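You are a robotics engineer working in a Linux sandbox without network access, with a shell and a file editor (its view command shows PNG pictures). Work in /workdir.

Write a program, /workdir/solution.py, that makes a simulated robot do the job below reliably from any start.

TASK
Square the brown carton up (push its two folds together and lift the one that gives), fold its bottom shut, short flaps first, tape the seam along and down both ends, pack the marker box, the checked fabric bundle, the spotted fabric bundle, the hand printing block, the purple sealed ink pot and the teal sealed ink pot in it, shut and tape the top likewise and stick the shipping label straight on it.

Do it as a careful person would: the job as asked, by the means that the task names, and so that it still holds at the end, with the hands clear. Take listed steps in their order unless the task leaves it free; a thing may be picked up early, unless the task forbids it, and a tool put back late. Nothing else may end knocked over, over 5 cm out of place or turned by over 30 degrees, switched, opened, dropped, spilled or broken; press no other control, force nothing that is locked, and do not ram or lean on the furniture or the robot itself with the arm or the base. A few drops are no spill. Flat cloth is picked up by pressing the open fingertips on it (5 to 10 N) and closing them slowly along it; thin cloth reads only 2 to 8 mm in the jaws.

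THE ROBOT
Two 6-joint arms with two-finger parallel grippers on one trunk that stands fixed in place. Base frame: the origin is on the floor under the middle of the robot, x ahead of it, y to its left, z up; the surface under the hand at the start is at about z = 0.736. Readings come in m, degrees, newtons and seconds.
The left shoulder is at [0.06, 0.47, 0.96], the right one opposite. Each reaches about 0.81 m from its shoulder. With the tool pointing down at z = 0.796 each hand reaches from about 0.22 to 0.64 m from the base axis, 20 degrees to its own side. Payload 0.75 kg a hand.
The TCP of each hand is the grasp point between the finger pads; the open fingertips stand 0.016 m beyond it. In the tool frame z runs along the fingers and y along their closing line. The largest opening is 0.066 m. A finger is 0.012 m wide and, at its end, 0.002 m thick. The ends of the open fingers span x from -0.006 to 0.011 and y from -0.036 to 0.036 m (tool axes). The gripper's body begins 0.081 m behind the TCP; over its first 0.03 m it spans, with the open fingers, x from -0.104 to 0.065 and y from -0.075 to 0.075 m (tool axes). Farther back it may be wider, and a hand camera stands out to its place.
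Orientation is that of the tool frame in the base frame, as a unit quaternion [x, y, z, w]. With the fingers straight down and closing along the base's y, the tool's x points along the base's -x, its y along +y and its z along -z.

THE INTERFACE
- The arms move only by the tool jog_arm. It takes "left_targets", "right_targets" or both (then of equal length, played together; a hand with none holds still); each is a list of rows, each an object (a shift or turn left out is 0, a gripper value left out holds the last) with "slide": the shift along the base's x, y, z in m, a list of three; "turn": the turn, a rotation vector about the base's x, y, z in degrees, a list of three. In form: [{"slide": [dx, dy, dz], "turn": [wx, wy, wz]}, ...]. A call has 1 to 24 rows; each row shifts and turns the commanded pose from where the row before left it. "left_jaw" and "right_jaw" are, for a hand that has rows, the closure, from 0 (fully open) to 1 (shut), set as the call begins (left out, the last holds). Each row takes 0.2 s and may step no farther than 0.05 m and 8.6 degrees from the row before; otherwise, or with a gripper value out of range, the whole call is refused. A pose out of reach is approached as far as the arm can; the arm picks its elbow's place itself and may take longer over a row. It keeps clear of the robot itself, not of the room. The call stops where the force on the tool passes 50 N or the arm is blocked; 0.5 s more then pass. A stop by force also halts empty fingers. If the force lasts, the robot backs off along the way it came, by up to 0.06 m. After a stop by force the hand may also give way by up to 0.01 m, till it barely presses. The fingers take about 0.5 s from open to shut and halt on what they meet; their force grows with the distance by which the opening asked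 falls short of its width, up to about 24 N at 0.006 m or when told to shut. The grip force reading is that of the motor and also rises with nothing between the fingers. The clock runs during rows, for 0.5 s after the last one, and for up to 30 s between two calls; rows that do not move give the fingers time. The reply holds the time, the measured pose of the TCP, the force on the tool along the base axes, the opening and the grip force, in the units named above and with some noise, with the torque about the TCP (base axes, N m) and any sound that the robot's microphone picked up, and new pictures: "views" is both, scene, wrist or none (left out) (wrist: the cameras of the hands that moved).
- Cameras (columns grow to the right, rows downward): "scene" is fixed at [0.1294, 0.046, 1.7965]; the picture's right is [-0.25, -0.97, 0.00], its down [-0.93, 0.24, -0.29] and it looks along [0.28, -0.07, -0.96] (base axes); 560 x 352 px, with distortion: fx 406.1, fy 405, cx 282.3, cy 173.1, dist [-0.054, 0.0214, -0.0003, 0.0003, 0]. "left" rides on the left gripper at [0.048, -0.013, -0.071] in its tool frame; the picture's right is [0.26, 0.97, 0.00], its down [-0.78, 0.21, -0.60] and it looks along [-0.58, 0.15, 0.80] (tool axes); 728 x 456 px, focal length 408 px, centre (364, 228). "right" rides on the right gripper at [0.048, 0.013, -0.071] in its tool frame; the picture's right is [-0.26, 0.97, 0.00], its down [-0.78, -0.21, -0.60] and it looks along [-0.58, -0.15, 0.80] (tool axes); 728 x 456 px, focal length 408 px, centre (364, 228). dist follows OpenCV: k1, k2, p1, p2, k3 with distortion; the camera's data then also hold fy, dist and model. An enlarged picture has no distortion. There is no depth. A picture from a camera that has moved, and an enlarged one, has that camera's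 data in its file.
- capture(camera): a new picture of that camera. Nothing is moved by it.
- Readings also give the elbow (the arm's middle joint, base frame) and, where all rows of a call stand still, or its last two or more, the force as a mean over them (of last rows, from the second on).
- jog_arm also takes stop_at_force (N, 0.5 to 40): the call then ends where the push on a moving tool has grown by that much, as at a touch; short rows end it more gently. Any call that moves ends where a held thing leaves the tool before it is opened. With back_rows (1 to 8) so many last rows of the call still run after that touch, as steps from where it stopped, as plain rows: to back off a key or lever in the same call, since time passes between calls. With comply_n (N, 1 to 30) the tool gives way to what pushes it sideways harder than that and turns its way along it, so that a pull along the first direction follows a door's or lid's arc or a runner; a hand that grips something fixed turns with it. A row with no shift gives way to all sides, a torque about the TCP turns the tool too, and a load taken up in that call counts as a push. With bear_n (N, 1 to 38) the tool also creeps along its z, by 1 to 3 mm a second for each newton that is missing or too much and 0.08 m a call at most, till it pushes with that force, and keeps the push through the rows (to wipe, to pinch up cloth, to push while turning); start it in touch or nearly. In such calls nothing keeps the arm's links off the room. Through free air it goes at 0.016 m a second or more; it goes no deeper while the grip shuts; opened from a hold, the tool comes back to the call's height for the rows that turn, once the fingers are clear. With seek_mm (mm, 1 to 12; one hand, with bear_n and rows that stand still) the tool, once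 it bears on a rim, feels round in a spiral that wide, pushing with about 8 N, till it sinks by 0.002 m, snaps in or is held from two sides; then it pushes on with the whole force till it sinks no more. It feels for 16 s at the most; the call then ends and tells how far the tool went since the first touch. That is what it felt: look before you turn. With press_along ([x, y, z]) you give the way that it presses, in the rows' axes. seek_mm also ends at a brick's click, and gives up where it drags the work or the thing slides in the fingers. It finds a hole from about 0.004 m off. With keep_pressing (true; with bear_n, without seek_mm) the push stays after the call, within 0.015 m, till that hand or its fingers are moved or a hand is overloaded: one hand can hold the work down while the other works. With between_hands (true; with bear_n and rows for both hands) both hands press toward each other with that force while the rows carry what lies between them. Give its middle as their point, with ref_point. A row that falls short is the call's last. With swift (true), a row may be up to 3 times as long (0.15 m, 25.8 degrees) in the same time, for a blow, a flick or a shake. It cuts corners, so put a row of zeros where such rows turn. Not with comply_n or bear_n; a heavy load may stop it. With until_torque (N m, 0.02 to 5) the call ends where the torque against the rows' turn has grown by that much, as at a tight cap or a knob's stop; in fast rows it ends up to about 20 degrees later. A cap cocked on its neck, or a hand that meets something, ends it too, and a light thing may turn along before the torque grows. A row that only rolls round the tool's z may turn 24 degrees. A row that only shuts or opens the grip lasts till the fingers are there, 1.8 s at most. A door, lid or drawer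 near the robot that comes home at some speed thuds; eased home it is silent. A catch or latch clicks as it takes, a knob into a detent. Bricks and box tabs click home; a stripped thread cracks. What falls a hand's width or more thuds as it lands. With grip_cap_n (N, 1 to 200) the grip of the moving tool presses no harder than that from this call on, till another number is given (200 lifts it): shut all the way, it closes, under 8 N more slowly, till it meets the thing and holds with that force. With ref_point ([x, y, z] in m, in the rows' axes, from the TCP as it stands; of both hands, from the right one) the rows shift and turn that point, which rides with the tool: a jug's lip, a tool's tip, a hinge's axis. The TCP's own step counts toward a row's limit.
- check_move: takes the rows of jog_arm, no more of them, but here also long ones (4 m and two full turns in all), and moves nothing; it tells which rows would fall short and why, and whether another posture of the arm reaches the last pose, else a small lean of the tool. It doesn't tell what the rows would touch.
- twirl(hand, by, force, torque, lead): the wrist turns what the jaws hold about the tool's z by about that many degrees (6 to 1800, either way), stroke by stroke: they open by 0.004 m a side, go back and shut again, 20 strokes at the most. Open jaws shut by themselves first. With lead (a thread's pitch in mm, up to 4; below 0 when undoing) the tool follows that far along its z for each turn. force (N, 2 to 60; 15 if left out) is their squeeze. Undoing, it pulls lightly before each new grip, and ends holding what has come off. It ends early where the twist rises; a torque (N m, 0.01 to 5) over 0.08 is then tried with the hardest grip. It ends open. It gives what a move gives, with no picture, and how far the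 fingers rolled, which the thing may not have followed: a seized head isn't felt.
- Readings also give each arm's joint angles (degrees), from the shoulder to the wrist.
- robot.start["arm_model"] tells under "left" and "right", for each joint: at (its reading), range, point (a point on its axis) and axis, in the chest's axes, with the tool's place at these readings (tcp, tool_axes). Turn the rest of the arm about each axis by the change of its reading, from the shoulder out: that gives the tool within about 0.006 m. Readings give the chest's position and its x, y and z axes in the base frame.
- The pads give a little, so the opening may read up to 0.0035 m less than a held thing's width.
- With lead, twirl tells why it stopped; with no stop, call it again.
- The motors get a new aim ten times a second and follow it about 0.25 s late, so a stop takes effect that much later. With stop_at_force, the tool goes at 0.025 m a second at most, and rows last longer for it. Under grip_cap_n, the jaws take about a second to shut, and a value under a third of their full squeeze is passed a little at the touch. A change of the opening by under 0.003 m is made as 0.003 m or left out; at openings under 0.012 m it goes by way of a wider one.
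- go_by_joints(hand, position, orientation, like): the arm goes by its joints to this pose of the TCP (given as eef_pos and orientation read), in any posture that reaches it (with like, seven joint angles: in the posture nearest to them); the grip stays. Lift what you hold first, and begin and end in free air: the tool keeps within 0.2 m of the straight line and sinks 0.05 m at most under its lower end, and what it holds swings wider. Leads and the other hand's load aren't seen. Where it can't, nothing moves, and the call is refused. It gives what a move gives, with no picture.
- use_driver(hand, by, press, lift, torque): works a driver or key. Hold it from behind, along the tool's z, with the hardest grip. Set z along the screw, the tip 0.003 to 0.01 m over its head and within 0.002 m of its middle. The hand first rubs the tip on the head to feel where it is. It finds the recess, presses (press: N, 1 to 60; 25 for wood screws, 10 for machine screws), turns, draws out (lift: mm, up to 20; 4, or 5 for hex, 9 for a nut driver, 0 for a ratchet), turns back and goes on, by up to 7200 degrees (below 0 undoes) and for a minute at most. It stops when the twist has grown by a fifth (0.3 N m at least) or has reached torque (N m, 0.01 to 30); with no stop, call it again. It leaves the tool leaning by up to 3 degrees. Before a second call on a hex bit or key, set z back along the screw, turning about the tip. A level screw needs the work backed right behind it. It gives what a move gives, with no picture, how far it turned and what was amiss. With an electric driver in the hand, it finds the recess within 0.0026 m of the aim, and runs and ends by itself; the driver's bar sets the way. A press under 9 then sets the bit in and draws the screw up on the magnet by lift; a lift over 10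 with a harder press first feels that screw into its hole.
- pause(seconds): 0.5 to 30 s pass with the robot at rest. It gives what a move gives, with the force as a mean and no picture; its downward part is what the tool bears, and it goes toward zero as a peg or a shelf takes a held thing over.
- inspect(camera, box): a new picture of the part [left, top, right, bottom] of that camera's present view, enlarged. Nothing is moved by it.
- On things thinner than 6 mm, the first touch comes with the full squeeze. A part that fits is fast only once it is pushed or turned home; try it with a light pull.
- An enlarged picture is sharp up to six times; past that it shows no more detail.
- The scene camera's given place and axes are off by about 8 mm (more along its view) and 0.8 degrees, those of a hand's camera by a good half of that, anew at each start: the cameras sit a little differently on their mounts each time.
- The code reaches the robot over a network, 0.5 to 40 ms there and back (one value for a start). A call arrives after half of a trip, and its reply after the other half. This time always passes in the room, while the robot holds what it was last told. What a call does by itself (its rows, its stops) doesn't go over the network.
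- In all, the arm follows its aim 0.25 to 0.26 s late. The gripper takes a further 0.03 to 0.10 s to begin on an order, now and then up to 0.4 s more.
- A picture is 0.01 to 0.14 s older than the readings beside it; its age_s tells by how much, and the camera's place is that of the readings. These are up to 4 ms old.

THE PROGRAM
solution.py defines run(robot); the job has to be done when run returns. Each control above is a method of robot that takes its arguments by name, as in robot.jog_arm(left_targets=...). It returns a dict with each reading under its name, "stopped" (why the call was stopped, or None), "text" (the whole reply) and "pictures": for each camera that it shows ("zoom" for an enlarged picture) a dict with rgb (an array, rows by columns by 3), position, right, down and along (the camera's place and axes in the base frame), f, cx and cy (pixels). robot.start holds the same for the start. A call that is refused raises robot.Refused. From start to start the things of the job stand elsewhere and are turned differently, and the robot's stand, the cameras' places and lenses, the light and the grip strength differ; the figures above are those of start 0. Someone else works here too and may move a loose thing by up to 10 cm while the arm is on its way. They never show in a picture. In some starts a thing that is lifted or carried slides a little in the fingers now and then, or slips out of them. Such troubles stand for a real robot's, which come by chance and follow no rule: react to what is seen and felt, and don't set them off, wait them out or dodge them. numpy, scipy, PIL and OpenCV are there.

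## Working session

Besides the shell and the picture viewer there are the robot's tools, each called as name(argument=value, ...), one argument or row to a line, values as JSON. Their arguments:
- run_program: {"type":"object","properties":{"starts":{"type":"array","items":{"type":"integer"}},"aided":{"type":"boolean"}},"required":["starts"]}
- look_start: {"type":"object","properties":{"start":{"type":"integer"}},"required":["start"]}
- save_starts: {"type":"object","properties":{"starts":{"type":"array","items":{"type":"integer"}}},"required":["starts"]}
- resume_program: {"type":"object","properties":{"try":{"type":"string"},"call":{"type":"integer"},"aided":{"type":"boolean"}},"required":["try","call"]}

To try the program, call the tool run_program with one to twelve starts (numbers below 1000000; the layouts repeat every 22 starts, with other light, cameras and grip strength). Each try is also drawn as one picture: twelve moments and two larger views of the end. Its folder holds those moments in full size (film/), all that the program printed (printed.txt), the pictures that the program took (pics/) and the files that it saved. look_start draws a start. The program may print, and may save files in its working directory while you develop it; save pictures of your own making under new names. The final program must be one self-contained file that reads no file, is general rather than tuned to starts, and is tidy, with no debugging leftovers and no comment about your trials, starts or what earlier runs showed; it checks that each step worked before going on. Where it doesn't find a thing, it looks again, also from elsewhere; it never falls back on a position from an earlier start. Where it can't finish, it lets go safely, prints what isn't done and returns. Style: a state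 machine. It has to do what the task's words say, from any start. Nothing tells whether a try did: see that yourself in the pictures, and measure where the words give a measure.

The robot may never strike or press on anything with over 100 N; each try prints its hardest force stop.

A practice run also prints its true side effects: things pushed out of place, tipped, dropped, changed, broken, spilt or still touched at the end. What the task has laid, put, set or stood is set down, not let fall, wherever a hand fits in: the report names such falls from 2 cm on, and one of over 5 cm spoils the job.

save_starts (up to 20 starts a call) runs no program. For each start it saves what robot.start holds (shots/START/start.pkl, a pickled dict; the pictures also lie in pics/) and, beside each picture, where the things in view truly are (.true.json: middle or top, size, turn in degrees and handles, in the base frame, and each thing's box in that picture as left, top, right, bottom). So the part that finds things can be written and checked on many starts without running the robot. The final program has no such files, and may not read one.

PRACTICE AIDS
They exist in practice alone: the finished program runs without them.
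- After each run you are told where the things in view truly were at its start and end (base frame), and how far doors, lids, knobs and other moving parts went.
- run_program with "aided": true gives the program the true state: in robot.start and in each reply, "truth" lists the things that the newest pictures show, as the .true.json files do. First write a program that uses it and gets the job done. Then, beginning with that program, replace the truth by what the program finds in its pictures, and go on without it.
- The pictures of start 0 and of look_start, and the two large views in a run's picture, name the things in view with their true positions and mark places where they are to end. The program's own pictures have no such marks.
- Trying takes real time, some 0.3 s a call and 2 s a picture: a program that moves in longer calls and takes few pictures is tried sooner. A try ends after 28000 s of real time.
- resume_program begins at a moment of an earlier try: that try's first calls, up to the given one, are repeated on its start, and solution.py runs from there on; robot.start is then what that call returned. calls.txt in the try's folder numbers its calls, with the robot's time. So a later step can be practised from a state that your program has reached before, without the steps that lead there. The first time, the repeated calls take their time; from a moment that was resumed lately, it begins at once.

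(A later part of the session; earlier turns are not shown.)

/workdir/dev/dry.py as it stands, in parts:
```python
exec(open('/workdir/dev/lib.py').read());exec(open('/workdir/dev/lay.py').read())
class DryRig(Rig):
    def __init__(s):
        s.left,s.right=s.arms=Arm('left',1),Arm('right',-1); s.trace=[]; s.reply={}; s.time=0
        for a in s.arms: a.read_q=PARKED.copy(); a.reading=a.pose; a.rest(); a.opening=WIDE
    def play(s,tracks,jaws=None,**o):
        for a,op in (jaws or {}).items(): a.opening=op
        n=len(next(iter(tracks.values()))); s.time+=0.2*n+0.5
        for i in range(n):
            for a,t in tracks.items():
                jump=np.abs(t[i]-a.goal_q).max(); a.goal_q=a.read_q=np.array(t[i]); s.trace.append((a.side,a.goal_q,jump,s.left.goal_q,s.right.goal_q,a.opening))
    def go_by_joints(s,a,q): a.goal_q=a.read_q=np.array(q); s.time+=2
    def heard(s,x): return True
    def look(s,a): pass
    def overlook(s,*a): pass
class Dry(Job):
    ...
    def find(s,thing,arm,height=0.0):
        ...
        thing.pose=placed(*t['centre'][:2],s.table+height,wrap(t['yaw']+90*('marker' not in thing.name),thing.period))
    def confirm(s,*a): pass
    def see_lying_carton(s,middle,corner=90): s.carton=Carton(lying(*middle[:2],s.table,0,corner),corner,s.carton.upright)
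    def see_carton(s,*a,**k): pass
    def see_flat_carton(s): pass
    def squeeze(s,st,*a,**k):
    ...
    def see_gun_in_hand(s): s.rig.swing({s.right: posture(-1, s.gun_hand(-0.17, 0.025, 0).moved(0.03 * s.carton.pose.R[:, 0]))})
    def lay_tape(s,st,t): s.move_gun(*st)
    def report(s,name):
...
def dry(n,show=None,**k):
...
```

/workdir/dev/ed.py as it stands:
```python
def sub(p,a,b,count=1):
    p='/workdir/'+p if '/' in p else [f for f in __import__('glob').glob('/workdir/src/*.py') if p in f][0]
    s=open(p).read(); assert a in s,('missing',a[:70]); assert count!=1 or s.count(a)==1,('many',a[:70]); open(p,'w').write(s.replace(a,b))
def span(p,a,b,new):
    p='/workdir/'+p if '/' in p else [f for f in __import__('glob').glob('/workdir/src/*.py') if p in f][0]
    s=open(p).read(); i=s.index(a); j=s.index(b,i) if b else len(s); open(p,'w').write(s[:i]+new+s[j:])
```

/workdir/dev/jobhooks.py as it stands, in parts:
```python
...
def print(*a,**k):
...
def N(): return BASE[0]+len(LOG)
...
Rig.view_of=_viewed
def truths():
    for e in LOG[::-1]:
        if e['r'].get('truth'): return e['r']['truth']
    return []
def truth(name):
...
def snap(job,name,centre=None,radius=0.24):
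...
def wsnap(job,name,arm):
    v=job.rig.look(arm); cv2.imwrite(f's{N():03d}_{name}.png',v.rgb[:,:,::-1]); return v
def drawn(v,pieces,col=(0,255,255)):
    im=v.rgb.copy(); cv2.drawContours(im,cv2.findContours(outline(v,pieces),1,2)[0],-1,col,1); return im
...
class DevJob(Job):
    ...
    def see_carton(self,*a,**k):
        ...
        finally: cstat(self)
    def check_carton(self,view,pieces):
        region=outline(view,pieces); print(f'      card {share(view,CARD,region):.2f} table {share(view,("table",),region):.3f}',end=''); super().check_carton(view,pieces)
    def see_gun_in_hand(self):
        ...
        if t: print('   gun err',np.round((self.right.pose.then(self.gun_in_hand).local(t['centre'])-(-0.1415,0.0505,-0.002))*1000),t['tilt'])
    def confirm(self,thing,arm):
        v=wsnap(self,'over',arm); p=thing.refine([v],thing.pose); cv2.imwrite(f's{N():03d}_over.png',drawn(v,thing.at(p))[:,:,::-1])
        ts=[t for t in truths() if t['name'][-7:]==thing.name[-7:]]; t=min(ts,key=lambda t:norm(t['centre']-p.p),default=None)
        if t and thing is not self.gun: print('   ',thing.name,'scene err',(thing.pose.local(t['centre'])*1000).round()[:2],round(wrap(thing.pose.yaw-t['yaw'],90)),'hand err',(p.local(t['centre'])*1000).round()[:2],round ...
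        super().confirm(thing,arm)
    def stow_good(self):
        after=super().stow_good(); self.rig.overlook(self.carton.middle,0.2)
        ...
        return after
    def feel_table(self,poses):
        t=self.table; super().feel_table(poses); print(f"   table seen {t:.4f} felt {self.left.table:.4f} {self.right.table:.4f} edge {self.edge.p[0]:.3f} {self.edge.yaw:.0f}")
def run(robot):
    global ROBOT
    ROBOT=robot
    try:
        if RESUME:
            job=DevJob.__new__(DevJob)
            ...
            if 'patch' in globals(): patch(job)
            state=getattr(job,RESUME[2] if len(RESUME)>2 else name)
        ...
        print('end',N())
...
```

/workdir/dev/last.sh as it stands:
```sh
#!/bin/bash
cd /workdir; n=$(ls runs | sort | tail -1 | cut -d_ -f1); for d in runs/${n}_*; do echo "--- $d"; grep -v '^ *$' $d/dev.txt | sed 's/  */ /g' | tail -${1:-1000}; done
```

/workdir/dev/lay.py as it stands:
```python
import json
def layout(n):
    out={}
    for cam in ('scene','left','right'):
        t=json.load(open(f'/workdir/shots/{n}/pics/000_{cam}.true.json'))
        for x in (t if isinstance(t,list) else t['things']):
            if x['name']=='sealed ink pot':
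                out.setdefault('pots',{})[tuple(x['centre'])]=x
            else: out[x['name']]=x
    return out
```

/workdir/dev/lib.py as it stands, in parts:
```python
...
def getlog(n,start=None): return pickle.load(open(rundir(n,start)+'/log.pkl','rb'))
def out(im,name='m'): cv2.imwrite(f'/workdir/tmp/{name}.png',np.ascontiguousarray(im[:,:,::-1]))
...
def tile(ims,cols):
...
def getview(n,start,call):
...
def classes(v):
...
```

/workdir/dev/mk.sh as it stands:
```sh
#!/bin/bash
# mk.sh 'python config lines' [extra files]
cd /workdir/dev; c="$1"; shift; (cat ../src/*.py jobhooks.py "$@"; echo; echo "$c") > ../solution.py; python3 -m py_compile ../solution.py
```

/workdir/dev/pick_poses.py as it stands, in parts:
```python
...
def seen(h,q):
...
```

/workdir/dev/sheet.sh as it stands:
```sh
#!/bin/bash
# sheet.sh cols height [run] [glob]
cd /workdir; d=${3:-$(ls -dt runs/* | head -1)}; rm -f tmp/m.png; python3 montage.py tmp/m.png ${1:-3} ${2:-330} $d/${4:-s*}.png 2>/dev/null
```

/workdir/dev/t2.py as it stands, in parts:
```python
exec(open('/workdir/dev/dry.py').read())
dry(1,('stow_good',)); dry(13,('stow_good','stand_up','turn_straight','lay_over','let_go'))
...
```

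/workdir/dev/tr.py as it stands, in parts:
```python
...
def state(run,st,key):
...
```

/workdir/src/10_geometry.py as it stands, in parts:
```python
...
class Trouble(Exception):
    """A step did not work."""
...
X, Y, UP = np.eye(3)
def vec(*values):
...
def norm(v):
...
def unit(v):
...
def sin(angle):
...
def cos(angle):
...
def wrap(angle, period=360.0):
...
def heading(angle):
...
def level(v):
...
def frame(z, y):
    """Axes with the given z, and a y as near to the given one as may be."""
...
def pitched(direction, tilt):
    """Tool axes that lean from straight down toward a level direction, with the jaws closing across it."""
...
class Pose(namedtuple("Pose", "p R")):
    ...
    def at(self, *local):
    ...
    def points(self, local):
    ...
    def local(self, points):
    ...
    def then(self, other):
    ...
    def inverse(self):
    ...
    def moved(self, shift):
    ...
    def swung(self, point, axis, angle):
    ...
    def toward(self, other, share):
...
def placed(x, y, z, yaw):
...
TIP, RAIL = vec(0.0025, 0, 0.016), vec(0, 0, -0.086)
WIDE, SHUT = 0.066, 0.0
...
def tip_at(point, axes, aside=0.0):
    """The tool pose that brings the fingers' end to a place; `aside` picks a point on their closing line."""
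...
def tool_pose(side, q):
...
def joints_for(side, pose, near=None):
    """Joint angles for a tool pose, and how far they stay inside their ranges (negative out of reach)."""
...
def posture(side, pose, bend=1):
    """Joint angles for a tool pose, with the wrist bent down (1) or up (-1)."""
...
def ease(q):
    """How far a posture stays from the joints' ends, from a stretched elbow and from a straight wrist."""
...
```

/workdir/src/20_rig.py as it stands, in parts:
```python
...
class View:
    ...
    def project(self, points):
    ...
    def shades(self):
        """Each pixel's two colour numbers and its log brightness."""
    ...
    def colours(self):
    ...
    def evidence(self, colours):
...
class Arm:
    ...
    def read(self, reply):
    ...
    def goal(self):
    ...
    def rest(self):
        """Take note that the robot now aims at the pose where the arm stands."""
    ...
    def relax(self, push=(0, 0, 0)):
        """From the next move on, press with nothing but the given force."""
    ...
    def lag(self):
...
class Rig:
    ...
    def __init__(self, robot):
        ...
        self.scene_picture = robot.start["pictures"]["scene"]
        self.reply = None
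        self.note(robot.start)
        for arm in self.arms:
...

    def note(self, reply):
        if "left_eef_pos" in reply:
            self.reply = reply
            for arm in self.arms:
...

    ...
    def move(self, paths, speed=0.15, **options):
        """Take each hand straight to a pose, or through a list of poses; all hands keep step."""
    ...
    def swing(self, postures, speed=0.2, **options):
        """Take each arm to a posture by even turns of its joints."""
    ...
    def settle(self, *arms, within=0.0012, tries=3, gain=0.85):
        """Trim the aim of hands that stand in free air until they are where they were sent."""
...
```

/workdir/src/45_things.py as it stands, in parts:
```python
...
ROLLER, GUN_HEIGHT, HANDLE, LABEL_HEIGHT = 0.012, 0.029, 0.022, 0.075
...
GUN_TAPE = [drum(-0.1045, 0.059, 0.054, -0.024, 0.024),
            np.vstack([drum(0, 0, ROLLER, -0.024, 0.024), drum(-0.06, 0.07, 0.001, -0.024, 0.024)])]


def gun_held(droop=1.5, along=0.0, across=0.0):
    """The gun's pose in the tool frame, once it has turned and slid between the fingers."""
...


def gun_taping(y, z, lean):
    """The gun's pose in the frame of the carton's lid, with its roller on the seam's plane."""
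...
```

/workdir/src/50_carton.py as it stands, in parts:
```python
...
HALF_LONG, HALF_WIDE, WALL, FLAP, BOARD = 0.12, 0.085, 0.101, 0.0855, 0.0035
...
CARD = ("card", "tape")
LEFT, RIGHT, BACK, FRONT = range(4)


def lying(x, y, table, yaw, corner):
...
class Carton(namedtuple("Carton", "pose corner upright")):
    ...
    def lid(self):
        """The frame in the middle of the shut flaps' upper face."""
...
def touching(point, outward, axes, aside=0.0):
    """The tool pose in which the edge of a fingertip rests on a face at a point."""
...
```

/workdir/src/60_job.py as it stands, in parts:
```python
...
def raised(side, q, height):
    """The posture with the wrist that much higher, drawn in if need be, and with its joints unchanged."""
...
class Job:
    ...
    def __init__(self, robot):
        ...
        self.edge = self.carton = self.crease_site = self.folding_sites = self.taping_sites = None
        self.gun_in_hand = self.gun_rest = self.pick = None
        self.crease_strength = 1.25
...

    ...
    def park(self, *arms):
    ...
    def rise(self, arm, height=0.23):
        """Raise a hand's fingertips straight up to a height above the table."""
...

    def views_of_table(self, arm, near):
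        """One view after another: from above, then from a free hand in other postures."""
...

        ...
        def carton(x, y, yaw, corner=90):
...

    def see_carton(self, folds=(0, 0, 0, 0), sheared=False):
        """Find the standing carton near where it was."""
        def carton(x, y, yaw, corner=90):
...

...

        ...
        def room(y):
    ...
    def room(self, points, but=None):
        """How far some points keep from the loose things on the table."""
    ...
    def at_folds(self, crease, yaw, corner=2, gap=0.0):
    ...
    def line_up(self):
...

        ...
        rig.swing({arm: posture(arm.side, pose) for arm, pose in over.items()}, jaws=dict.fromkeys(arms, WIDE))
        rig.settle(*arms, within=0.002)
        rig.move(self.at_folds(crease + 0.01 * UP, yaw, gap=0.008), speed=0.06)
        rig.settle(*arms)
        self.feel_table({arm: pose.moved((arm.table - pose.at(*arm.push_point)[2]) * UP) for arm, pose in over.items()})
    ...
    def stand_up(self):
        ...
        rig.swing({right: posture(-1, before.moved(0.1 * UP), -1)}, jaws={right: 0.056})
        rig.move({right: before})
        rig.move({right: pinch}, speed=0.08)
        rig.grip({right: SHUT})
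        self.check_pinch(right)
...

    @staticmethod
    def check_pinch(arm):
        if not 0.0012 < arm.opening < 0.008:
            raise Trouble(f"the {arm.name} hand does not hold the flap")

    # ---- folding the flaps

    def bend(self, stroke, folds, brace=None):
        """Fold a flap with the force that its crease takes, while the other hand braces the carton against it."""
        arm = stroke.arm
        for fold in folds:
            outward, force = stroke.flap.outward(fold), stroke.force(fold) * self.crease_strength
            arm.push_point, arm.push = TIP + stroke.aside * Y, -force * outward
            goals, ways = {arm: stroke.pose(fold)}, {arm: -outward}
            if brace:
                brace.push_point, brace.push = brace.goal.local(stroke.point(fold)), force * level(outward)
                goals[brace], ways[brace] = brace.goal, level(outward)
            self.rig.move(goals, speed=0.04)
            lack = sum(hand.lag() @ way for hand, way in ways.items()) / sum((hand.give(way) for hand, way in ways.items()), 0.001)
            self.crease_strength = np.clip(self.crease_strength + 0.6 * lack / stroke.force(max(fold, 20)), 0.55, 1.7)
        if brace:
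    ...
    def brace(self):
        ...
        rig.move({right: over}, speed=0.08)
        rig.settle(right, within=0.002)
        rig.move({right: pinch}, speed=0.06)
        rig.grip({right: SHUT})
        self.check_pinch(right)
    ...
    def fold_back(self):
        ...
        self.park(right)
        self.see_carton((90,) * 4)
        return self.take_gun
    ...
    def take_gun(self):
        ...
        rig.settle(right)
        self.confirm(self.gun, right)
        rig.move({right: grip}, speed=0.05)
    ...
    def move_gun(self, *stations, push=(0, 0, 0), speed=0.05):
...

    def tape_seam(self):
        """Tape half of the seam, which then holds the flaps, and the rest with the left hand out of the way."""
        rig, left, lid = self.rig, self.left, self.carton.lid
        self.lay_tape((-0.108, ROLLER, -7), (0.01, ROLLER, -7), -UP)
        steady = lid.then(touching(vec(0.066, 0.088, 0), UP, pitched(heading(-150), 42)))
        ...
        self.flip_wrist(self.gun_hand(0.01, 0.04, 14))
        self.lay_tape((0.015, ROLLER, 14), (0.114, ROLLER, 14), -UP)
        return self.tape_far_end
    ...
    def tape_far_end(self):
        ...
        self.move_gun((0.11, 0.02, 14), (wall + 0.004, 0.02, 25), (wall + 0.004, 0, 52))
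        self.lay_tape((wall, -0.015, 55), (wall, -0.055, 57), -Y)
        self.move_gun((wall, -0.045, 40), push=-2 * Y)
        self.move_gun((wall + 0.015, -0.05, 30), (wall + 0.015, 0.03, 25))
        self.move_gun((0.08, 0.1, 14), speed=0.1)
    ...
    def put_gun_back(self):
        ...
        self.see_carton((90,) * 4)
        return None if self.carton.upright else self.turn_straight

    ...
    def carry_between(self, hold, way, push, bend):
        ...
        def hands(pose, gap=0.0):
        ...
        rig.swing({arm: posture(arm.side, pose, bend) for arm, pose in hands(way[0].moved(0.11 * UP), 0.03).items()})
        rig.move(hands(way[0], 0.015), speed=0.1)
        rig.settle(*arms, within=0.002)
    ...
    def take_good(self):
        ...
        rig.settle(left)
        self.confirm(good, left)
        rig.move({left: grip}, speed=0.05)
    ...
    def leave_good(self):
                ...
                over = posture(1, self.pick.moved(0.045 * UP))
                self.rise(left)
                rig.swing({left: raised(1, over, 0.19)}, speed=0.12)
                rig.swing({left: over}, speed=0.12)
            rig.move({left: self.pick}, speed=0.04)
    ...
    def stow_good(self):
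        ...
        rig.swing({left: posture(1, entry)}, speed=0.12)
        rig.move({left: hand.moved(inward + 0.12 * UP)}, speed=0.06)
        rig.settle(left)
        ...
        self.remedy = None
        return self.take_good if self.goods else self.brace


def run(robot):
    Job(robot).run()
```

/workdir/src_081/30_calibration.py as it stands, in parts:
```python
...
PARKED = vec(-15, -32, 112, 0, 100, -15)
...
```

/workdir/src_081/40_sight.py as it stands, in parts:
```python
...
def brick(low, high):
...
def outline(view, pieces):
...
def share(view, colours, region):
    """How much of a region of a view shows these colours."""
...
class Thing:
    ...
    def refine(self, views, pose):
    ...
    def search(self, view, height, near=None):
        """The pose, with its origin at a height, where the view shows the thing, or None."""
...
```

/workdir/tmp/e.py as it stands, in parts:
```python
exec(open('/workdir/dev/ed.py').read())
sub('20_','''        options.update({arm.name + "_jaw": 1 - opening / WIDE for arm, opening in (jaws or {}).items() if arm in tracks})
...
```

```bash
cd /workdir; python - <<'E'
exec(open('dev/ed.py').read())
span('60_','    def lay_tape(','    def tape_seam','''    def lay_tape(self, start, end, toward, force):
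        """Set the roller on the carton and roll it to another station; gives how often tape was heard to run off."""
        rig, right = self.rig, self.right
        way, before = vec(0, *np.subtract(end, start)[:2]), rig.sounds["rip"]
        for index, station in enumerate(np.linspace(start, end, round(norm(way) / 0.01) + 1)):
            if index == 0 or right.lag() @ self.carton.pose.R @ unit(way) > 0.014:
                self.move_gun(station - 0.009 * vec(*toward[1:], 0))
                rig.settle(right, within=0.002, gain=0.7)
            self.move_gun(station, push=force * (toward + 0.2 * unit(way) * (index > 0)), speed=0.03)
        return rig.sounds["rip"] - before

    def tape_near_end(self):
        self.see_gun_in_hand()
        wall = -HALF_LONG - BOARD - ROLLER
        self.move_gun((wall - 0.016, 0, -5))
        self.lay_tape((wall, -0.042, -5), (wall, -0.009, -5), Y, 5)
        self.move_gun((wall - 0.002, 0.02, -5))
        return self.tape_seam

''')
sub('60_','(0.01, ROLLER, -7), -UP)','(0.01, ROLLER, -7), -UP, 6)')
sub('60_','(0.114, ROLLER, 14), -UP)','(0.114, ROLLER, 14), -UP, 6)')
sub('60_','(wall, -0.055, 57), -Y)','(wall, -0.041, 55), -Y, 5)')
sub('60_','''        self.move_gun((wall, -0.045, 40), push=-2 * Y)
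        self.move_gun((wall + 0.015, -0.05, 30)''','''        self.move_gun((wall, -0.038, 38), push=-2 * Y)
        self.move_gun((wall + 0.015, -0.04, 30)''')
span('20_','    def heard(','    def go_by_joints','')
sub('20_','''        self.reply = None
''','''        self.reply, self.sounds = None, Counter()
''')
sub('20_','''    def note(self, reply):
''','''    def note(self, reply):
        self.sounds.update((reply.get("heard") or "").split(", "))
''')
sub('dev/dry.py',"def lay_tape(s,st,t): s.move_gun(*st)","def lay_tape(s,a,b,*t): s.move_gun(a,b); return 9")
sub('dev/dry.py',"s.reply={};","s.reply={}; s.sounds=Counter();")
sub('dev/jobhooks.py',"    def feel_table(","""    def lay_tape(self,*a):
        n=N(); s=self.rig.sounds['snap']; r=super().lay_tape(*a); print(f'   rips {r} snaps {self.rig.sounds["snap"]-s} calls {N()-n}',(self.carton.lid.local(self.right.pose.at(*self.gun_in_hand.p))*1000).round()); return r
    def feel_table(""")
sub('45_','''def gun_held(''','''LABEL_GRIP = tip_at(vec(-0.051, -0.02, 0), frame(heading(80) * sin(78) - UP * cos(78), -UP))
LABEL_PLACE = placed(-0.0445, 0, 0, -90)


def gun_held(''')
sub('45_','''0.024)])]


LABEL_GRIP''','''0.024)])]
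LABEL_GRIP''')
sub('60_','None if self.carton.upright else self.turn_straight','self.take_label if self.carton.upright else self.turn_straight')
sub('60_','''self.take_good if self.goods else self.brace
''','''self.take_good if self.goods else self.brace

    # ---- labelling

    def take_label(self):
        """Pinch the end of the label that stands out from the feeder, and peel it off."""
        rig, right = self.rig, self.right
        self.find(self.label, right, LABEL_HEIGHT)
        label = self.label.pose
        grip = label.then(LABEL_GRIP)
        before = grip.moved(-0.04 * level(grip.R[:, 2]))
        bend = -1 if ease(posture(-1, before, -1)) > -3 else 1
        rig.swing({right: raised(-1, posture(-1, before, bend), 0.2)}, jaws={right: 0.026})
        rig.swing({right: posture(-1, before, bend)})
        rig.settle(right)
        lab(self, "before", right)
        rig.move({right: grip}, speed=0.04)
        rig.settle(right, tries=1)
        lab(self, "in", right)
        rig.grip({right: SHUT})
        rig.move({right: [grip.moved(label.R @ shift) for shift in (vec(-0.01, 0, 0.01), vec(-0.02, 0, 0.07))]}, speed=0.03)
        lab(self, "up", right)
        rig.swing({right: raised(-1, right.goal_q, 0.19)}, speed=0.12)
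        return self.lay_label

    def lay_label(self):
        """Let the hanging end of the label down on the front flap, then the rest."""
        rig, right = self.rig, self.right
        place = self.carton.lid.then(LABEL_PLACE)
        hand = place.then(LABEL_GRIP)
        way = [hand.moved(place.R @ vec(ahead, 0, height)) for height, ahead in ((0.07, 0.016), (0.045, 0.013), (0.025, 0.004), (0.011, 0))]
        over = posture(-1, way[0], -1)
        rig.swing({right: raised(-1, over, 0.14)}, speed=0.15)
        rig.swing({right: over}, speed=0.1)
        rig.settle(right)
        lab(self, "over", right)
        for pose in way[1:]:
            rig.move({right: pose}, speed=0.03)
            lab(self, "down")
        return self.press_label

    def press_label(self):
        """Hold the label down while the right hand slips out, and rub it on."""
        rig, left, right = self.rig, self.left, self.right
        place = self.carton.lid.then(LABEL_PLACE)

        def finger(x, y, height=0.0):
            return place.then(touching(vec(x, y, height), UP, pitched(heading(-35), 35)))

        rig.swing({left: posture(1, finger(0, 0, 0.1))}, jaws={left: SHUT})
        rig.move({left: finger(0, 0, 0.015)}, speed=0.1)
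        rig.settle(left)
        left.push_point, left.push = TIP, -5 * UP
        rig.move({left: finger(0, 0)}, speed=0.03)
        lab(self, "pressed", right)
        rig.move({right: right.goal.moved(0.003 * UP)}, speed=0.01, jaws={right: 0.01})
        lab(self, "open")
        rig.move({right: right.goal.moved(place.R @ vec(-0.012, -0.03, 0))}, speed=0.02)
        lab(self, "out", right)
        rig.move({right: right.goal.moved(place.R @ vec(0.02, -0.03, 0.12))}, speed=0.08)
        self.park(right)
        rig.move({left: [finger(x, y) for x, y in ((0.05, 0), (-0.05, 0), (-0.05, 0.027), (0.05, 0.027), (0.05, -0.027), (-0.05, -0.027))]}, speed=0.05)
        left.relax()
        rig.move({left: left.goal.moved(0.1 * UP)}, speed=0.08)
        self.park(left)
        lab(self, "done")
''')
sub('dev/jobhooks.py',"def drawn(","""def lab(job,tag,arm=None):
    if arm: wsnap(job,'lw_'+tag,arm)
    B=job.carton.lid.then(LABEL_PLACE) if job.right.goal.p[1]>-0.25 or tag=='done' else job.label.pose
    snap(job,'l_'+tag,B.p,0.12); t=truth('shipping label')
    print('  ',N(),tag,np.round(B.local(t['centre'])*1000),round(wrap(t['yaw']+90-B.yaw,180)),t['tilt'],np.round((np.array(t['foot_top_z'])-B.p[2])*1000),'op',job.right.opening,'e',np.round((job.right.pose.p-job.right.goal.p)@B.R*1000))
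def drawn(""")
sub('dev/dry.py',"class DryRig","def lab(*a): pass\nclass DryRig")
E
python - <<'E'
exec(open('/workdir/dev/dry.py').read())
for n in (1,4,11,13,17): dry(n,('take_label','lay_label','press_label'))
E
dev/mk.sh "RESUME=('096_start1','end','take_label')
def patch(j): j.rig.sounds=Counter()"
```

```text
1 take_label     t=761 | R q2 91 q4 12 rng 7 jump 6
1 lay_label      t=773 | R q2 99 q4 -54 rng 9 jump 8 wrist [ 0.17 -0.19  0.9 ]
1 press_label    t=807 | L q2 48 q4 26 rng 16 jump 5 | R q2 112 q4 -12 rng 26 jump 6 wrist [ 0.17 -0.19  0.9 ]
4 take_label TROUBLE the right arm cannot take the posture [-34.  75.  41.  53. 124. 138.]
4 take_label     t=747 | R q2 48 q4 101 rng 2 jump 6
11 take_label     t=757 | R q2 112 q4 12 rng 12 jump 6 wrist [ 0.18 -0.77  0.85]
11 lay_label      t=769 | R q2 125 q4 -54 rng 14 jump 7 wrist [ 0.17 -0.19  0.89]
11 press_label    t=804 | L q2 48 q4 26 rng 16 jump 5 | R q2 112 q4 -12 rng 26 jump 6 wrist [ 0.17 -0.19  0.9 ]
13 take_label     t=766 | R q2 101 q4 12 rng 22 jump 6
13 lay_label      t=777 | R q2 102 q4 -51 rng 32 jump 7 wrist [ 0.2  -0.19  0.9 ]
13 press_label    t=813 | L q2 22 q4 33 rng 3 jump 7 | R q2 112 q4 -12 rng 26 jump 6 wrist [ 0.2  -0.19  0.91]
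17 take_label     t=762 | R q2 61 q4 101 rng 2 jump 5
17 lay_label      t=781 | R q2 73 q4 12 rng 7 jump 5 wrist [ 0.17 -0.19  0.9 ]
17 press_label    t=816 | L q2 48 q4 26 rng 16 jump 5 | R q2 112 q4 -12 rng 26 jump 6 wrist [ 0.17 -0.19  0.9 ]
```

resume_program(
  try="096_start1",
  call=830,
  aided=true,
)

```text
start 1: the program ran to its end; ended at 1096 s after 54 calls; force stops 0; side effects: none; picture: runs/097_start1/film.png
truly, at the start (base frame, m): brown carton middle [0.454, 0.067, 0.736], turned -85.0 degrees; marker box middle [0.611, 0.305, 0.744], turned -89.0 degrees; brown carton inside top [0.41, 0.064, 0.822], turned -85.0 degrees; checked fabric bundle middle [0.352, 0.35, 0.75], turned -80.0 degrees; spotted fabric bundle middle [0.496, 0.361, 0.75], turned -80.0 degrees; hand printing block middle [0.514, 0.263, 0.755], turned -77.0 degrees; sealed ink pot middle [0.335, 0.248, 0.754], turned -65.0 degrees; sealed ink pot middle [0.424, 0.255, 0.754], turned -65.0 degrees; shipping label middle [0.492, -0.471, 0.809], turned -85.0 degrees; brown carton back bottom flap middle [0.374, -0.11, 0.745], turned to 0.0 degrees (shut 90.0, open 0.0); brown carton back wall middle [0.468, -0.102, 0.745], turned to 178.0 degrees (shut 90.0, open 0.0); brown carton front bottom flap middle [0.361, 0.06, 0.736], turned to 0.0 degrees (shut 90.0, open 0.0); brown carton left bottom flap middle [0.362, 0.095, 0.743], turned to 0.0 degrees (shut 90.0, open 0.0); brown carton left wall middle [0.452, 0.102, 0.743], turned to 2.0 degrees (shut 90.0, open 0.0); brown carton back top flap middle [0.561, -0.095, 0.745], turned to 0.0 degrees (shut 90.0, open 0.0); tissue paper pack middle [0.536, 0.56, 0.749], turned -83.0 degrees
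truly, at the end (base frame, m): brown carton middle [0.522, -0.044, 0.786], turned -35.0 degrees; shipping label middle [0.449, -0.157, 0.84], turned -125.0 degrees; label feeder middle [0.518, -0.469, 0.771], turned -85.0 degrees
truly, parts that move: brown carton back bottom flap turns from 90 (shut) to 0 (open) degrees: 0 at the start, 0 to 90 on the way, 90 at the end; brown carton back wall turns from 90 (shut) to 0 (open) degrees: 178 at the start, 90.4 to 178 on the way, 90.5 at the end; brown carton front bottom flap turns from 90 (shut) to 0 (open) degrees: 0 at the start, 0 to 0 on the way, 0 at the end; brown carton left bottom flap turns from 90 (shut) to 0 (open) degrees: 0 at the start, 0 to 0 on the way, 0 at the end; brown carton left wall turns from 90 (shut) to 0 (open) degrees: 2 at the start, 2 to 89.5 on the way, 89.5 at the end; brown carton back top flap turns from 90 (shut) to 0 (open) degrees: 0 at the start, 0 to 90.3 on the way, 90.2 at the end; brown carton left top flap turns from 90 (shut) to 0 (open) degrees: 90 at the start, 89.9 to 90 on the way, 89.9 at the end; brown carton front top flap turns from 90 (shut) to 0 (open) degrees: 90.3 at the start, 90.1 to 90.3 on the way, 90.1 at the end
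```

```bash
cd /workdir; dev/last.sh 90; dev/sheet.sh 4 240
```

```text
--- runs/097_start1
== 830 take_label t=1024 k=0.70
 841 before [ 1. -0. 1.] 1 0 [0. 2.] op 0.026 e [0. 0. 2.]
 844 in [ 1. -0. 1.] 1 0 [0. 2.] op 0.026 e [ 0. -0. -1.]
 848 up [-21. -6. 52.] 1 27 [26. 77.] op 0.0 e [ 0. -0. -1.]
== 849 lay_label t=1045 k=0.70
 855 over [15. -7. 52.] 1 28 [25. 78.] op 0.0 e [ 1. -0. 0.]
 857 down [14. -8. 28.] 0 28 [ 2. 54.] op 0.0 e [ 2. -1. 2.]
 859 down [ 8. -5. 15.] 0 19 [ 0. 31.] op 0.0 e [ 3. -2. 1.]
 861 down [ 4. -2. 9.] 0 11 [ 0. 18.] op 0.0 e [ 2. -0. 2.]
== 861 press_label t=1058 k=0.70
 869 pressed [ 4. -2. 8.] 0 19 [ 0. 16.] op 0.0 e [ 3. -0. -1.]
 871 open [ 5. -3. 7.] -1 0 [-1. 15.] op 0.01 e [ 2. 1. -1.]
 874 out [ 4. -3. 2.] -1 0 [-1. 4.] op 0.01 e [1. 0. 2.]
 883 done [106. -23. 1.] 4 0 [-1. 2.] op 0.01 e [-1. -1. -0.]
end 884
```

View /workdir/tmp/m.png

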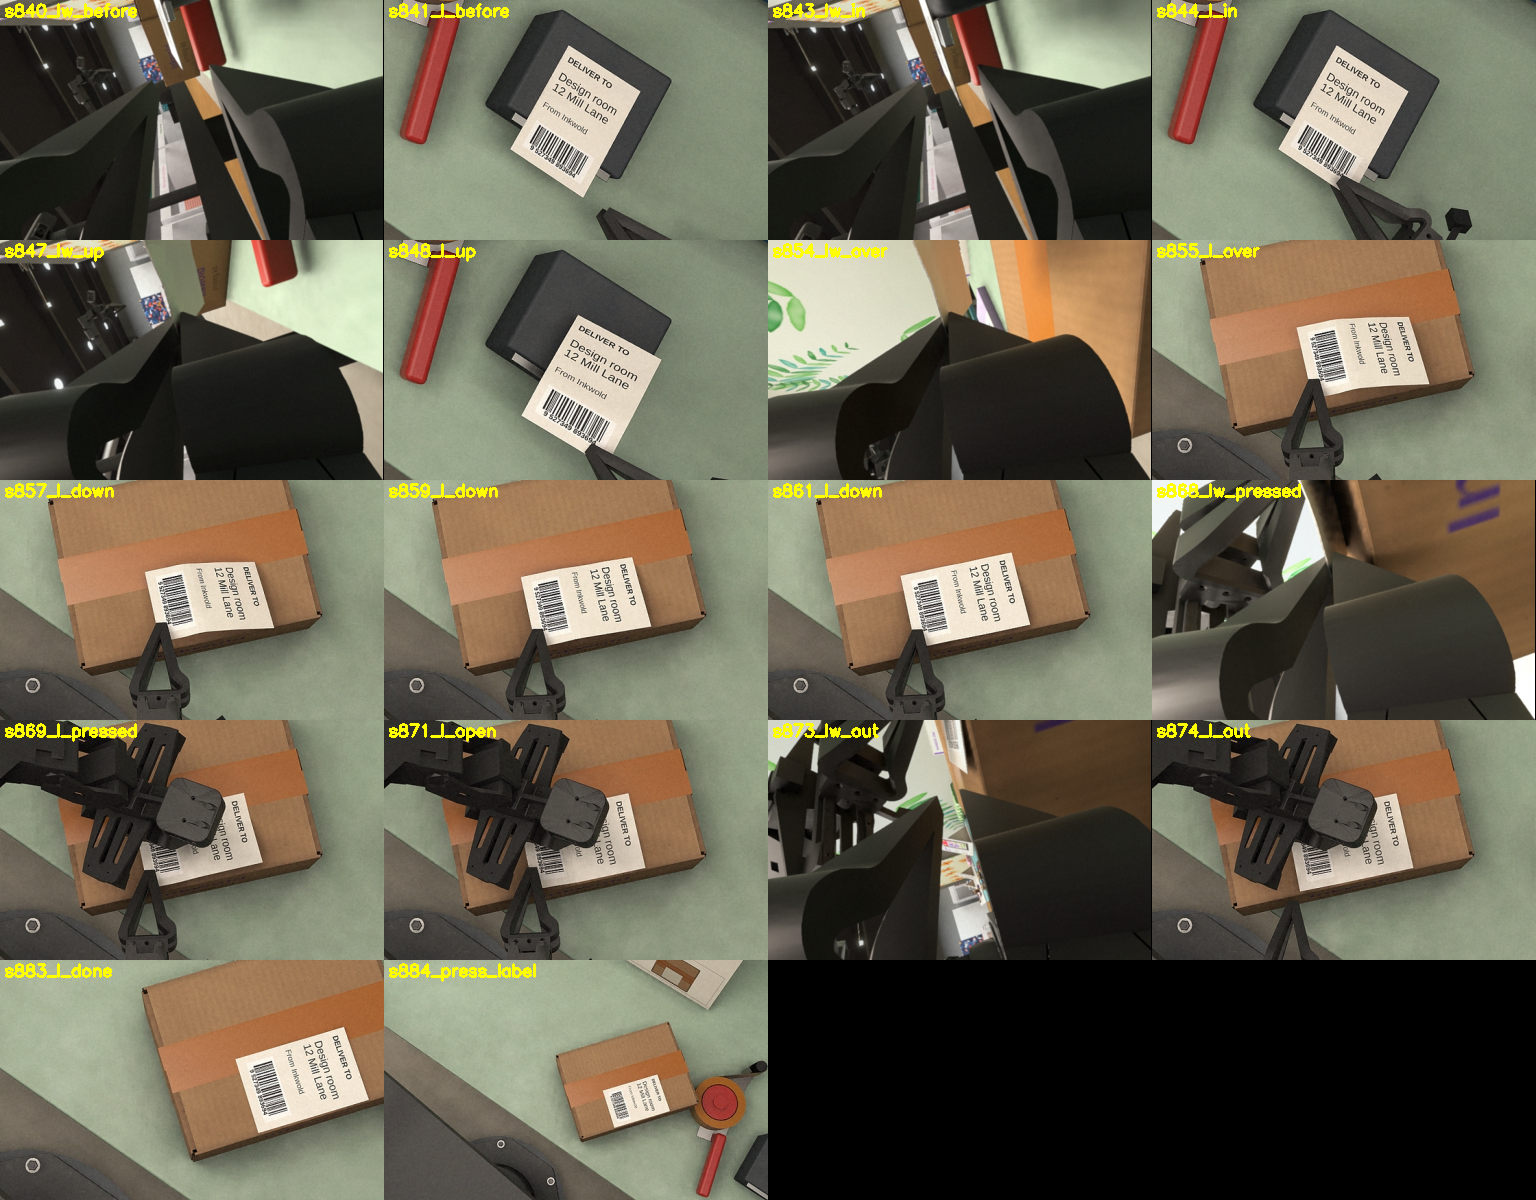

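```bash
cd /workdir; python - <<'E'
exec(open('dev/ed.py').read())
span('45_','LABEL_GRIP = ','\n\ndef gun_held','')
sub('45_','''def gun_taping(''','''def label_grip(slant):
    """The hand's pose in the label's frame; it comes from the right, at this angle to the label's length."""
    return tip_at(vec(-0.051, -0.02, 0), frame(heading(slant) * sin(78) - UP * cos(78), -UP))


def hanging_label():
    """The three thirds of the label as they hang from the fingers, in the frame that it was taken in."""
    edges = np.cumsum([vec(-0.057, 0, 0)] + [0.038 * vec(cos(droop), 0, -sin(droop)) for droop in (3, 26, 33)], axis=0)
    held = placed(0, 0, 0, 0).swung(vec(-0.051, -0.02, 0), X, -12)
    return [held.points([edge + y * Y for edge in pair for y in (-0.038, 0.038)]) for pair in zip(edges, edges[1:])]


def gun_taping(''')
span('60_','    def take_label(','\n\ndef run(robot)','''    def take_label(self):
        """Pinch the end of the label that stands out from the feeder, and peel it off."""
        rig, right = self.rig, self.right
        self.see_carton(SHUT_FLAPS)
        self.find(self.label, right, LABEL_HEIGHT)
        label = self.label.pose

        def before(slant, bend):
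            return posture(-1, label.then(label_grip(slant).moved(-0.035 * heading(slant))), bend)

        self.slant, bend = max(itertools.product(range(55, 81, 5), (1, -1)),
                               key=lambda way: min(ease(before(*way)), 0) + 0.4 * way[0] - way[1])
        grip, near = label.then(label_grip(self.slant)), before(self.slant, bend)
        rig.swing({right: raised(-1, near, 0.2)}, jaws={right: 0.026})
        rig.swing({right: near})
        rig.settle(right)
        self.confirm(self.label, rig.overlook(label.p, 0.14), 0.004)
        rig.move({right: grip}, speed=0.04)
        rig.settle(right, tries=1)
        rig.grip({right: SHUT})
        rig.move({right: [grip.moved(label.R @ shift) for shift in (vec(-0.01, 0, 0.01), vec(-0.02, 0, 0.07))]}, speed=0.03)
        self.see_label_in_hand()
        rig.swing({right: raised(-1, right.goal_q, 0.19)}, speed=0.12)
        return self.lay_label

    def see_label_in_hand(self):
        """The hand's pose in the frame of the label that hangs from it."""
        grip = label_grip(self.slant)
        held = self.right.pose.then(grip.inverse())
        view = self.rig.overlook(held.p, 0.12)

        def pieces(x, y, yaw):
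            return [held.then(placed(x, y, 0, yaw)).points(piece) for piece in hanging_label()]

        x, y, yaw = fit([view], self.label.colours, pieces, (0, 0, 0), (0.005, 0.005, 5), doubt=0.2)
        if share(view, self.label.colours, outline(view, pieces(x, y, yaw))) < 0.5 or math.hypot(x, y) > 0.014:
            raise Trouble("the label does not hang from the fingers")
        return placed(x, y, 0, yaw).inverse().then(grip)

    @property
    def label_place(self):
        """On the front flap, along the seam; farther from the robot where the wrist needs the room."""
        return self.carton.lid.then(placed(-0.0445, 0.0018 * (self.slant - 80), 0, -90))

    def lay_label(self):
        """Let the hanging end of the label down on the carton, then the rest."""
        rig, right, place = self.rig, self.right, self.label_place
        way = [place.then(placed(*shift, 0)) for shift in ((0.013, 0.004, 0.07), (0.01, 0.004, 0.045), (0.001, 0.002, 0.025), (-0.003, 0.002, 0.011))]
        over = posture(-1, way[0].then(label_grip(self.slant)), -1)
        rig.swing({right: raised(-1, over, 0.14)}, speed=0.15)
        rig.swing({right: over}, speed=0.1)
        rig.settle(right)
        self.confirm_carton(SHUT_FLAPS)
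        grip = self.see_label_in_hand()
        rig.move({right: way[0].then(grip)}, speed=0.03)
        rig.settle(right)
        rig.move({right: [pose.then(grip) for pose in way[1:]]}, speed=0.025)
        return self.press_label

    def press_label(self):
        """Hold the label down while the right hand slips out, and press it on all over."""
        rig, left, right, place = self.rig, self.left, self.right, self.label_place

        def fingers(along, height=0.0):
            return place.then(touching(vec(along, 0, height), UP, pitched(heading(-20), 48)))

        def press(along):
            left.relax()
            rig.move({left: [left.goal.moved(0.006 * UP), fingers(along, 0.012)]}, speed=0.08)
            left.push_point, left.push = TIP, -8 * UP
            rig.move({left: fingers(along)}, speed=0.02)

        rig.swing({left: posture(1, fingers(0.01, 0.08))}, jaws={left: 0.03})
        press(0.01)
        rig.move({right: right.goal.moved(0.003 * UP)}, speed=0.01, jaws={right: 0.01})
        rig.move({right: right.goal.moved(place.R @ vec(-0.012, -0.03, 0))}, speed=0.02)
        rig.move({right: right.goal.moved(place.R @ vec(0.02, -0.03, 0.12))}, speed=0.08)
        self.park(right)
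        for along in (0.047, 0.029, -0.01, -0.029, -0.047):
            press(along)
        self.withdraw(left)
        return self.check_label

    def check_label(self):
        self.see_carton(SHUT_FLAPS)
        lid = self.carton.lid
        label = self.label.search(self.rig.overlook(lid.p, 0.16), lid.p[2], lid.p)
        if not label or abs(wrap(label.yaw - lid.yaw, 90)) > 6 or norm(label.p - self.label_place.p) > 0.03:
            raise Trouble("the label is not straight on the carton")
''')
span('60_','    def confirm(','    def check_carton','''    @staticmethod
    def confirm(thing, view, within=0.012):
        """Make sure, with a hand about to take a thing, that it still lies where it was seen."""
        pose = thing.refine([view], thing.pose)
        if share(view, thing.colours, outline(view, thing.at(pose))) < 0.2 or norm(pose.p - thing.pose.p) > within:
            raise Trouble(f"the {thing.name} has been moved")

    def confirm_carton(self, folds=OPEN_FLAPS):
        """The same for the carton, however it stands or lies."""
        middle = self.carton.middle
        view = self.rig.overlook(middle, 0.25)

        def pieces(x, y, yaw):
            return self.carton._replace(pose=self.carton.pose.swung(middle, UP, yaw).moved(vec(x, y, 0))).pieces(folds)

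        x, y, yaw = fit([view], CARD, pieces, (0, 0, 0), (0.01, 0.01, 4), stiffness=100)
        if math.hypot(x, y) > 0.009 or abs(yaw) > 4:
            raise Trouble("the carton has been moved")

''')
sub('60_','self.confirm(self.gun, right)','self.confirm(self.gun, rig.look(right))')
sub('60_','self.confirm(good, left)','self.confirm(good, rig.look(left))')
sub('60_','folds=(0, 0, 0, 0)','folds=OPEN_FLAPS'); sub('50_','folds=(0, 0, 0, 0)','folds=OPEN_FLAPS')
sub('60_','(90,) * 4','SHUT_FLAPS',0)
sub('50_','''LEFT, RIGHT, BACK, FRONT = range(4)
''','''LEFT, RIGHT, BACK, FRONT = range(4)
OPEN_FLAPS, SHUT_FLAPS = (0,) * 4, (90,) * 4
''')
sub('60_','''    def views_of_table(''','''    def withdraw(self, *arms):
        """Let go, back away and park, one hand after the other."""
        for arm in arms:
            arm.relax()
            if np.abs(arm.goal_q - PARKED).max() > 5:
                self.rig.grip({arm: min(arm.opening + 0.016, WIDE)}, grip_cap_n=200)
                clear = arm.goal.moved(0.01 * UP - 0.04 * arm.goal.R[:, 2])
                if ease(joints_for(arm.side, clear, arm.goal_q)[0]) > -6:
                    self.rig.move({arm: clear}, speed=0.05)
                self.rise(arm, 0.32)
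                self.park(arm)
            self.rig.go_by_joints(arm, PARKED)

    def views_of_table(''')
sub('60_','''        rig.move({right: before})
''','''        rig.move({right: before})
        self.confirm_carton()
''')
sub('60_','''        rig.settle(right, within=0.002)
        rig.move({right: pinch}, speed=0.06)''','''        rig.settle(right, within=0.002)
        self.confirm_carton()
        rig.move({right: pinch}, speed=0.06)''')
sub('60_','''        rig.settle(*arms, within=0.002)
        rig.move(self.at_folds(crease + 0.01''','''        rig.settle(*arms, within=0.002)
        self.confirm_carton()
        rig.move(self.at_folds(crease + 0.01''')
sub('60_','''        rig.move(hands(way[0], 0.015), speed=0.1)''','''        self.confirm_carton(SHUT_FLAPS)
        rig.move(hands(way[0], 0.015), speed=0.1)''')
sub('60_','''        rig.move({left: hand.moved(inward + 0.12 * UP)}, speed=0.06)''','''        self.confirm_carton()
        rig.move({left: hand.moved(inward + 0.12 * UP)}, speed=0.06)''')
sub('60_','''        self.rise(left)
        self.park(left)
        return self.take_good''','''        self.withdraw(left)
        return self.take_good''')
sub('60_','self.gun_rest = self.pick = None','self.gun_rest = self.pick = self.slant = None')
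span('dev/jobhooks.py','    def confirm(self','    def stow_good','''    def confirm(self,thing,v,*a):
        p=thing.refine([v],thing.pose)
        ts=[t for t in truths() if t['name'][-7:]==thing.name[-7:]]; t=min(ts,key=lambda t:norm(t['centre']-p.p),default=None); off=vec(-0.1415,0.0505,0)*(thing is self.gun)
        if t: print('   ',thing.name[:6],'scene',((thing.pose.local(t['centre'])-off)*1000).round()[:2],round(wrap(thing.pose.yaw-t['yaw'],90)),'hand',((p.local(t['centre'])-off)*1000).round()[:2],round(wrap(p.yaw-t['yaw'],90)),f'sh {share(v,thing.colours,outline(v,thing.at(p))):.2f}')
        super().confirm(thing,v,*a)
    def confirm_carton(self,*a):
        try: super().confirm_carton(*a)
        finally: print('    cc',(LASTFIT[0]*(1000,1000,1)).round(1))
    def see_label_in_hand(self):
        try: return super().see_label_in_hand()
        finally: print('    lh',(LASTFIT[0]*(1000,1000,1)).round(1))
    def check_label(self):
        try: return super().check_label()
        finally: lab(self,'done')
''')
sub('dev/jobhooks.py','def truths():','''LASTFIT=[None]; _fit=fit
def fit(*a,**k): LASTFIT[0]=_fit(*a,**k); return LASTFIT[0]
def truths():''')
sub('dev/dry.py',"    def confirm(s,*a): pass","    def confirm(s,*a): pass\n    def confirm_carton(s,*a): pass\n    def check_label(s): pass\n    def see_label_in_hand(s): return label_grip(s.slant)")
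E
python - <<'E'
exec(open('/workdir/dev/dry.py').read())
for n in range(20): dry(n,('take_label','lay_label','press_label') if n in (4,13,17) else ())
exec(open('/workdir/dev/cv.py').read())
j=state(97,1,'lay_label'); L={e['n']:e for e in getlog(97,1)}; ims=[]
for n in (848,855):
    v=getview(97,1,n); held=tool_pose(-1,L[n]['q']['right']).then(label_grip(80).inverse())
    P=lambda x,y,yaw:[held.then(placed(x, y, 0, yaw)).points(piece) for piece in hanging_label()]
    r=fit([v],('white',),P,(0,0,0),(0.005,0.005,5),doubt=0.2); print(r,share(v,('white',),outline(v,P(*r)))); ims+=[drawn(v,P(*r)),classes(v)]
v=getview(97,1,884); print(j.label.search(v,j.carton.lid.p[2],j.carton.lid.p))
out(cv2.resize(tile(ims,2),None,fx=0.7,fy=0.7))
E
```

```text
4 take_label     t=757 | R q2 67 q4 100 rng 7 jump 6
4 lay_label      t=776 | R q2 76 q4 12 rng 22 jump 6 wrist [ 0.16 -0.16  0.89]
4 press_label    t=819 | L q2 63 q4 4 rng 20 jump 5 | R q2 112 q4 -12 rng 26 jump 6 wrist [ 0.16 -0.16  0.89]
13 take_label     t=766 | R q2 101 q4 12 rng 22 jump 6
13 lay_label      t=777 | R q2 102 q4 -50 rng 32 jump 8 wrist [ 0.2  -0.18  0.9 ]
13 press_label    t=820 | L q2 62 q4 7 rng 21 jump 5 | R q2 112 q4 -12 rng 26 jump 6 wrist [ 0.2  -0.18  0.91]
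17 take_label     t=762 | R q2 72 q4 101 rng 9 jump 6
17 lay_label      t=781 | R q2 80 q4 12 rng 13 jump 6 wrist [ 0.16 -0.17  0.9 ]
17 press_label    t=825 | L q2 66 q4 3 rng 22 jump 5 | R q2 112 q4 -12 rng 26 jump 6 wrist [ 0.16 -0.17  0.9 ]
[ 0.0068 -0.0018 -1.7201] 0.8647465952221478
[ 0.0057 -0.001   3.8911] 0.8245762711864407
Pose(p=array([ 0.4483, -0.1565,  0.8388]), R=array([[ 0.8228,  0.5684,  0.    ],
       [-0.5684,  0.8228,  0.    ],
       [ 0.    ,  0.    ,  1.    ]]))
```

View /workdir/tmp/m.png

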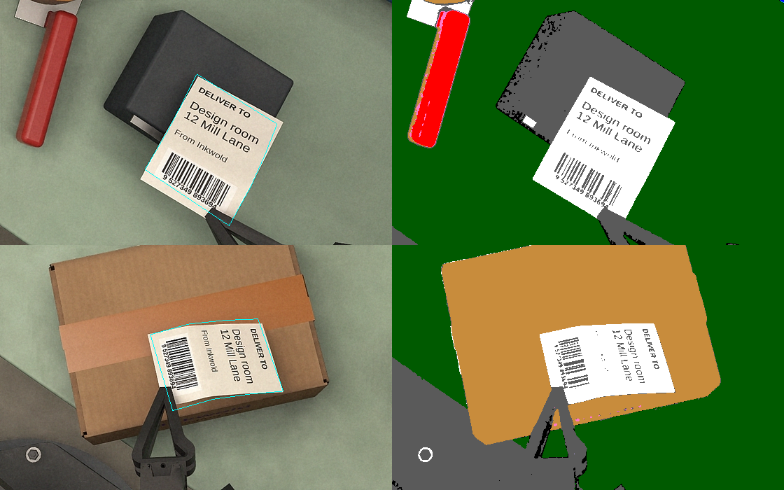

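```bash
cd /workdir; python - <<'E'
exec(open('/workdir/dev/cv.py').read())
j=state(97,1,'lay_label'); L={e['n']:e for e in getlog(97,1)}; ims=[]
def hang(roll,a,b,c):
    edges = np.cumsum([vec(-0.057, 0, 0)] + [0.038 * vec(cos(droop), 0, -sin(droop)) for droop in (a,b,c)], axis=0)
    held = placed(0, 0, 0, 0).swung(vec(-0.051, -0.02, 0), X, roll)
    return [held.points([edge + y * Y for edge in pair for y in (-0.038, 0.038)]) for pair in zip(edges, edges[1:])]
for par in ((-12,3,26,33),(-16,5,24,28),(-20,4,20,25),(-12,0,26,30),(-24,4,16,22)):
    H=hang(*par); A=np.vstack(H); o=f'{par} c {(H[1].mean(0)*1000).round()} z {A[:,2].min():.3f} {A[:,2].max():.3f}'
    for n in (848,855):
        v=getview(97,1,n); held=tool_pose(-1,L[n]['q']['right']).then(label_grip(80).inverse())
        v.colours['white']=cv2.morphologyEx(np.uint8(v.colours['white']),cv2.MORPH_CLOSE,np.ones((9,9),np.uint8))>0
        P=lambda x,y,yaw:[held.then(placed(x, y, 0, yaw)).points(piece) for piece in H]
        r=fit([v],('white',),P,(0,0,0),(0.005,0.005,5),doubt=0.5); o+=f" {(r*(1000,1000,1)).round(1)} {np.vdot(v.evidence(('white',))-.5,outline(v,P(*r))):.0f}"
        if par[0]==-16: ims.append(drawn(v,P(*r)))
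    print(o)
v=getview(97,1,841); 
v.colours['white']=cv2.morphologyEx(np.uint8(v.colours['white']),cv2.MORPH_CLOSE,np.ones((9,9),np.uint8))>0
print(fit([v],('white',),lambda x,y,w,a,b:[j.label.pose.then(placed(x,y,0,w)).points(brick((-a,-b,0),(a,b,0)))],(0,0,0,0.057,0.038),(0.003,0.003,2,0.003,0.003),doubt=0.5))
for run in (94,96):
    j=state(run,1,'end'); v=getview(run,1,-1)
    for x in (0.012,-0.012,0.055,-0.055):
        px=np.int32(v.project(j.carton.lid.points([(x,y,0) for y in np.arange(-0.11,0.111,0.02)]))); s=v.shades[px[:,1],px[:,0]]-v.tint
        print(x,(100*(s[:,0]-s[:,1])).round())
out(cv2.resize(tile(ims,2),None,fx=0.8,fy=0.8))
E
```

```text
(-12, 3, 26, 33) c [ -2.  -3. -14.] z -0.051 0.004 [ 7.  -1.9 -2.2] 10619 [ 5.8 -1.   3.8] 7514
(-16, 5, 24, 28) c [ -2.  -4. -16.] z -0.051 0.005 [ 4.8 -1.3 -1. ] 10986 [3.6 0.6 3.3] 7835
(-20, 4, 20, 25) c [ -1.  -4. -15.] z -0.050 0.006 [ 2.8 -0.3  0.1] 11289 [2.2 1.  1.7] 8145
(-12, 0, 26, 30) c [ -2.  -2. -12.] z -0.047 0.004 [ 5.1 -1.7 -1.9] 10735 [ 4.9 -1.3  3.3] 7529
(-24, 4, 16, 22) c [ -1.  -5. -15.] z -0.049 0.007 [0.3 0.5 1. ] 11463 [0.9 1.9 0.1] 8075
[0.0001 0.0001 0.1461 0.0569 0.0379]
0.012 [94. 88. 89. 51. 79. 76. 72. 67. 62. 60. 56. 51.]
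-0.012 [89. 89. 84. 53. 77. 73. 69. 63. 59. 57. 52. 47.]
0.055 [52. 53. 55. 54. 52. 55. 49. 52. 51. 51. 54. 50.]
-0.055 [49. 52. 54. 52. 54. 52. 53. 54. 51. 53. 52. 51.]
0.012 [96. 90. 88. 85. 78. 77. 71. 66. 63. 62. 55. 51.]
-0.012 [92. 87. 83. 78. 80. 76. 68. 63. 62. 57. 52. 47.]
0.055 [52. 50. 54. 53. 50. 53. 49. 51. 51. 52. 53. 51.]
-0.055 [51. 52. 54. 55. 53. 53. 53. 53. 51. 57. 51. 53.]
```

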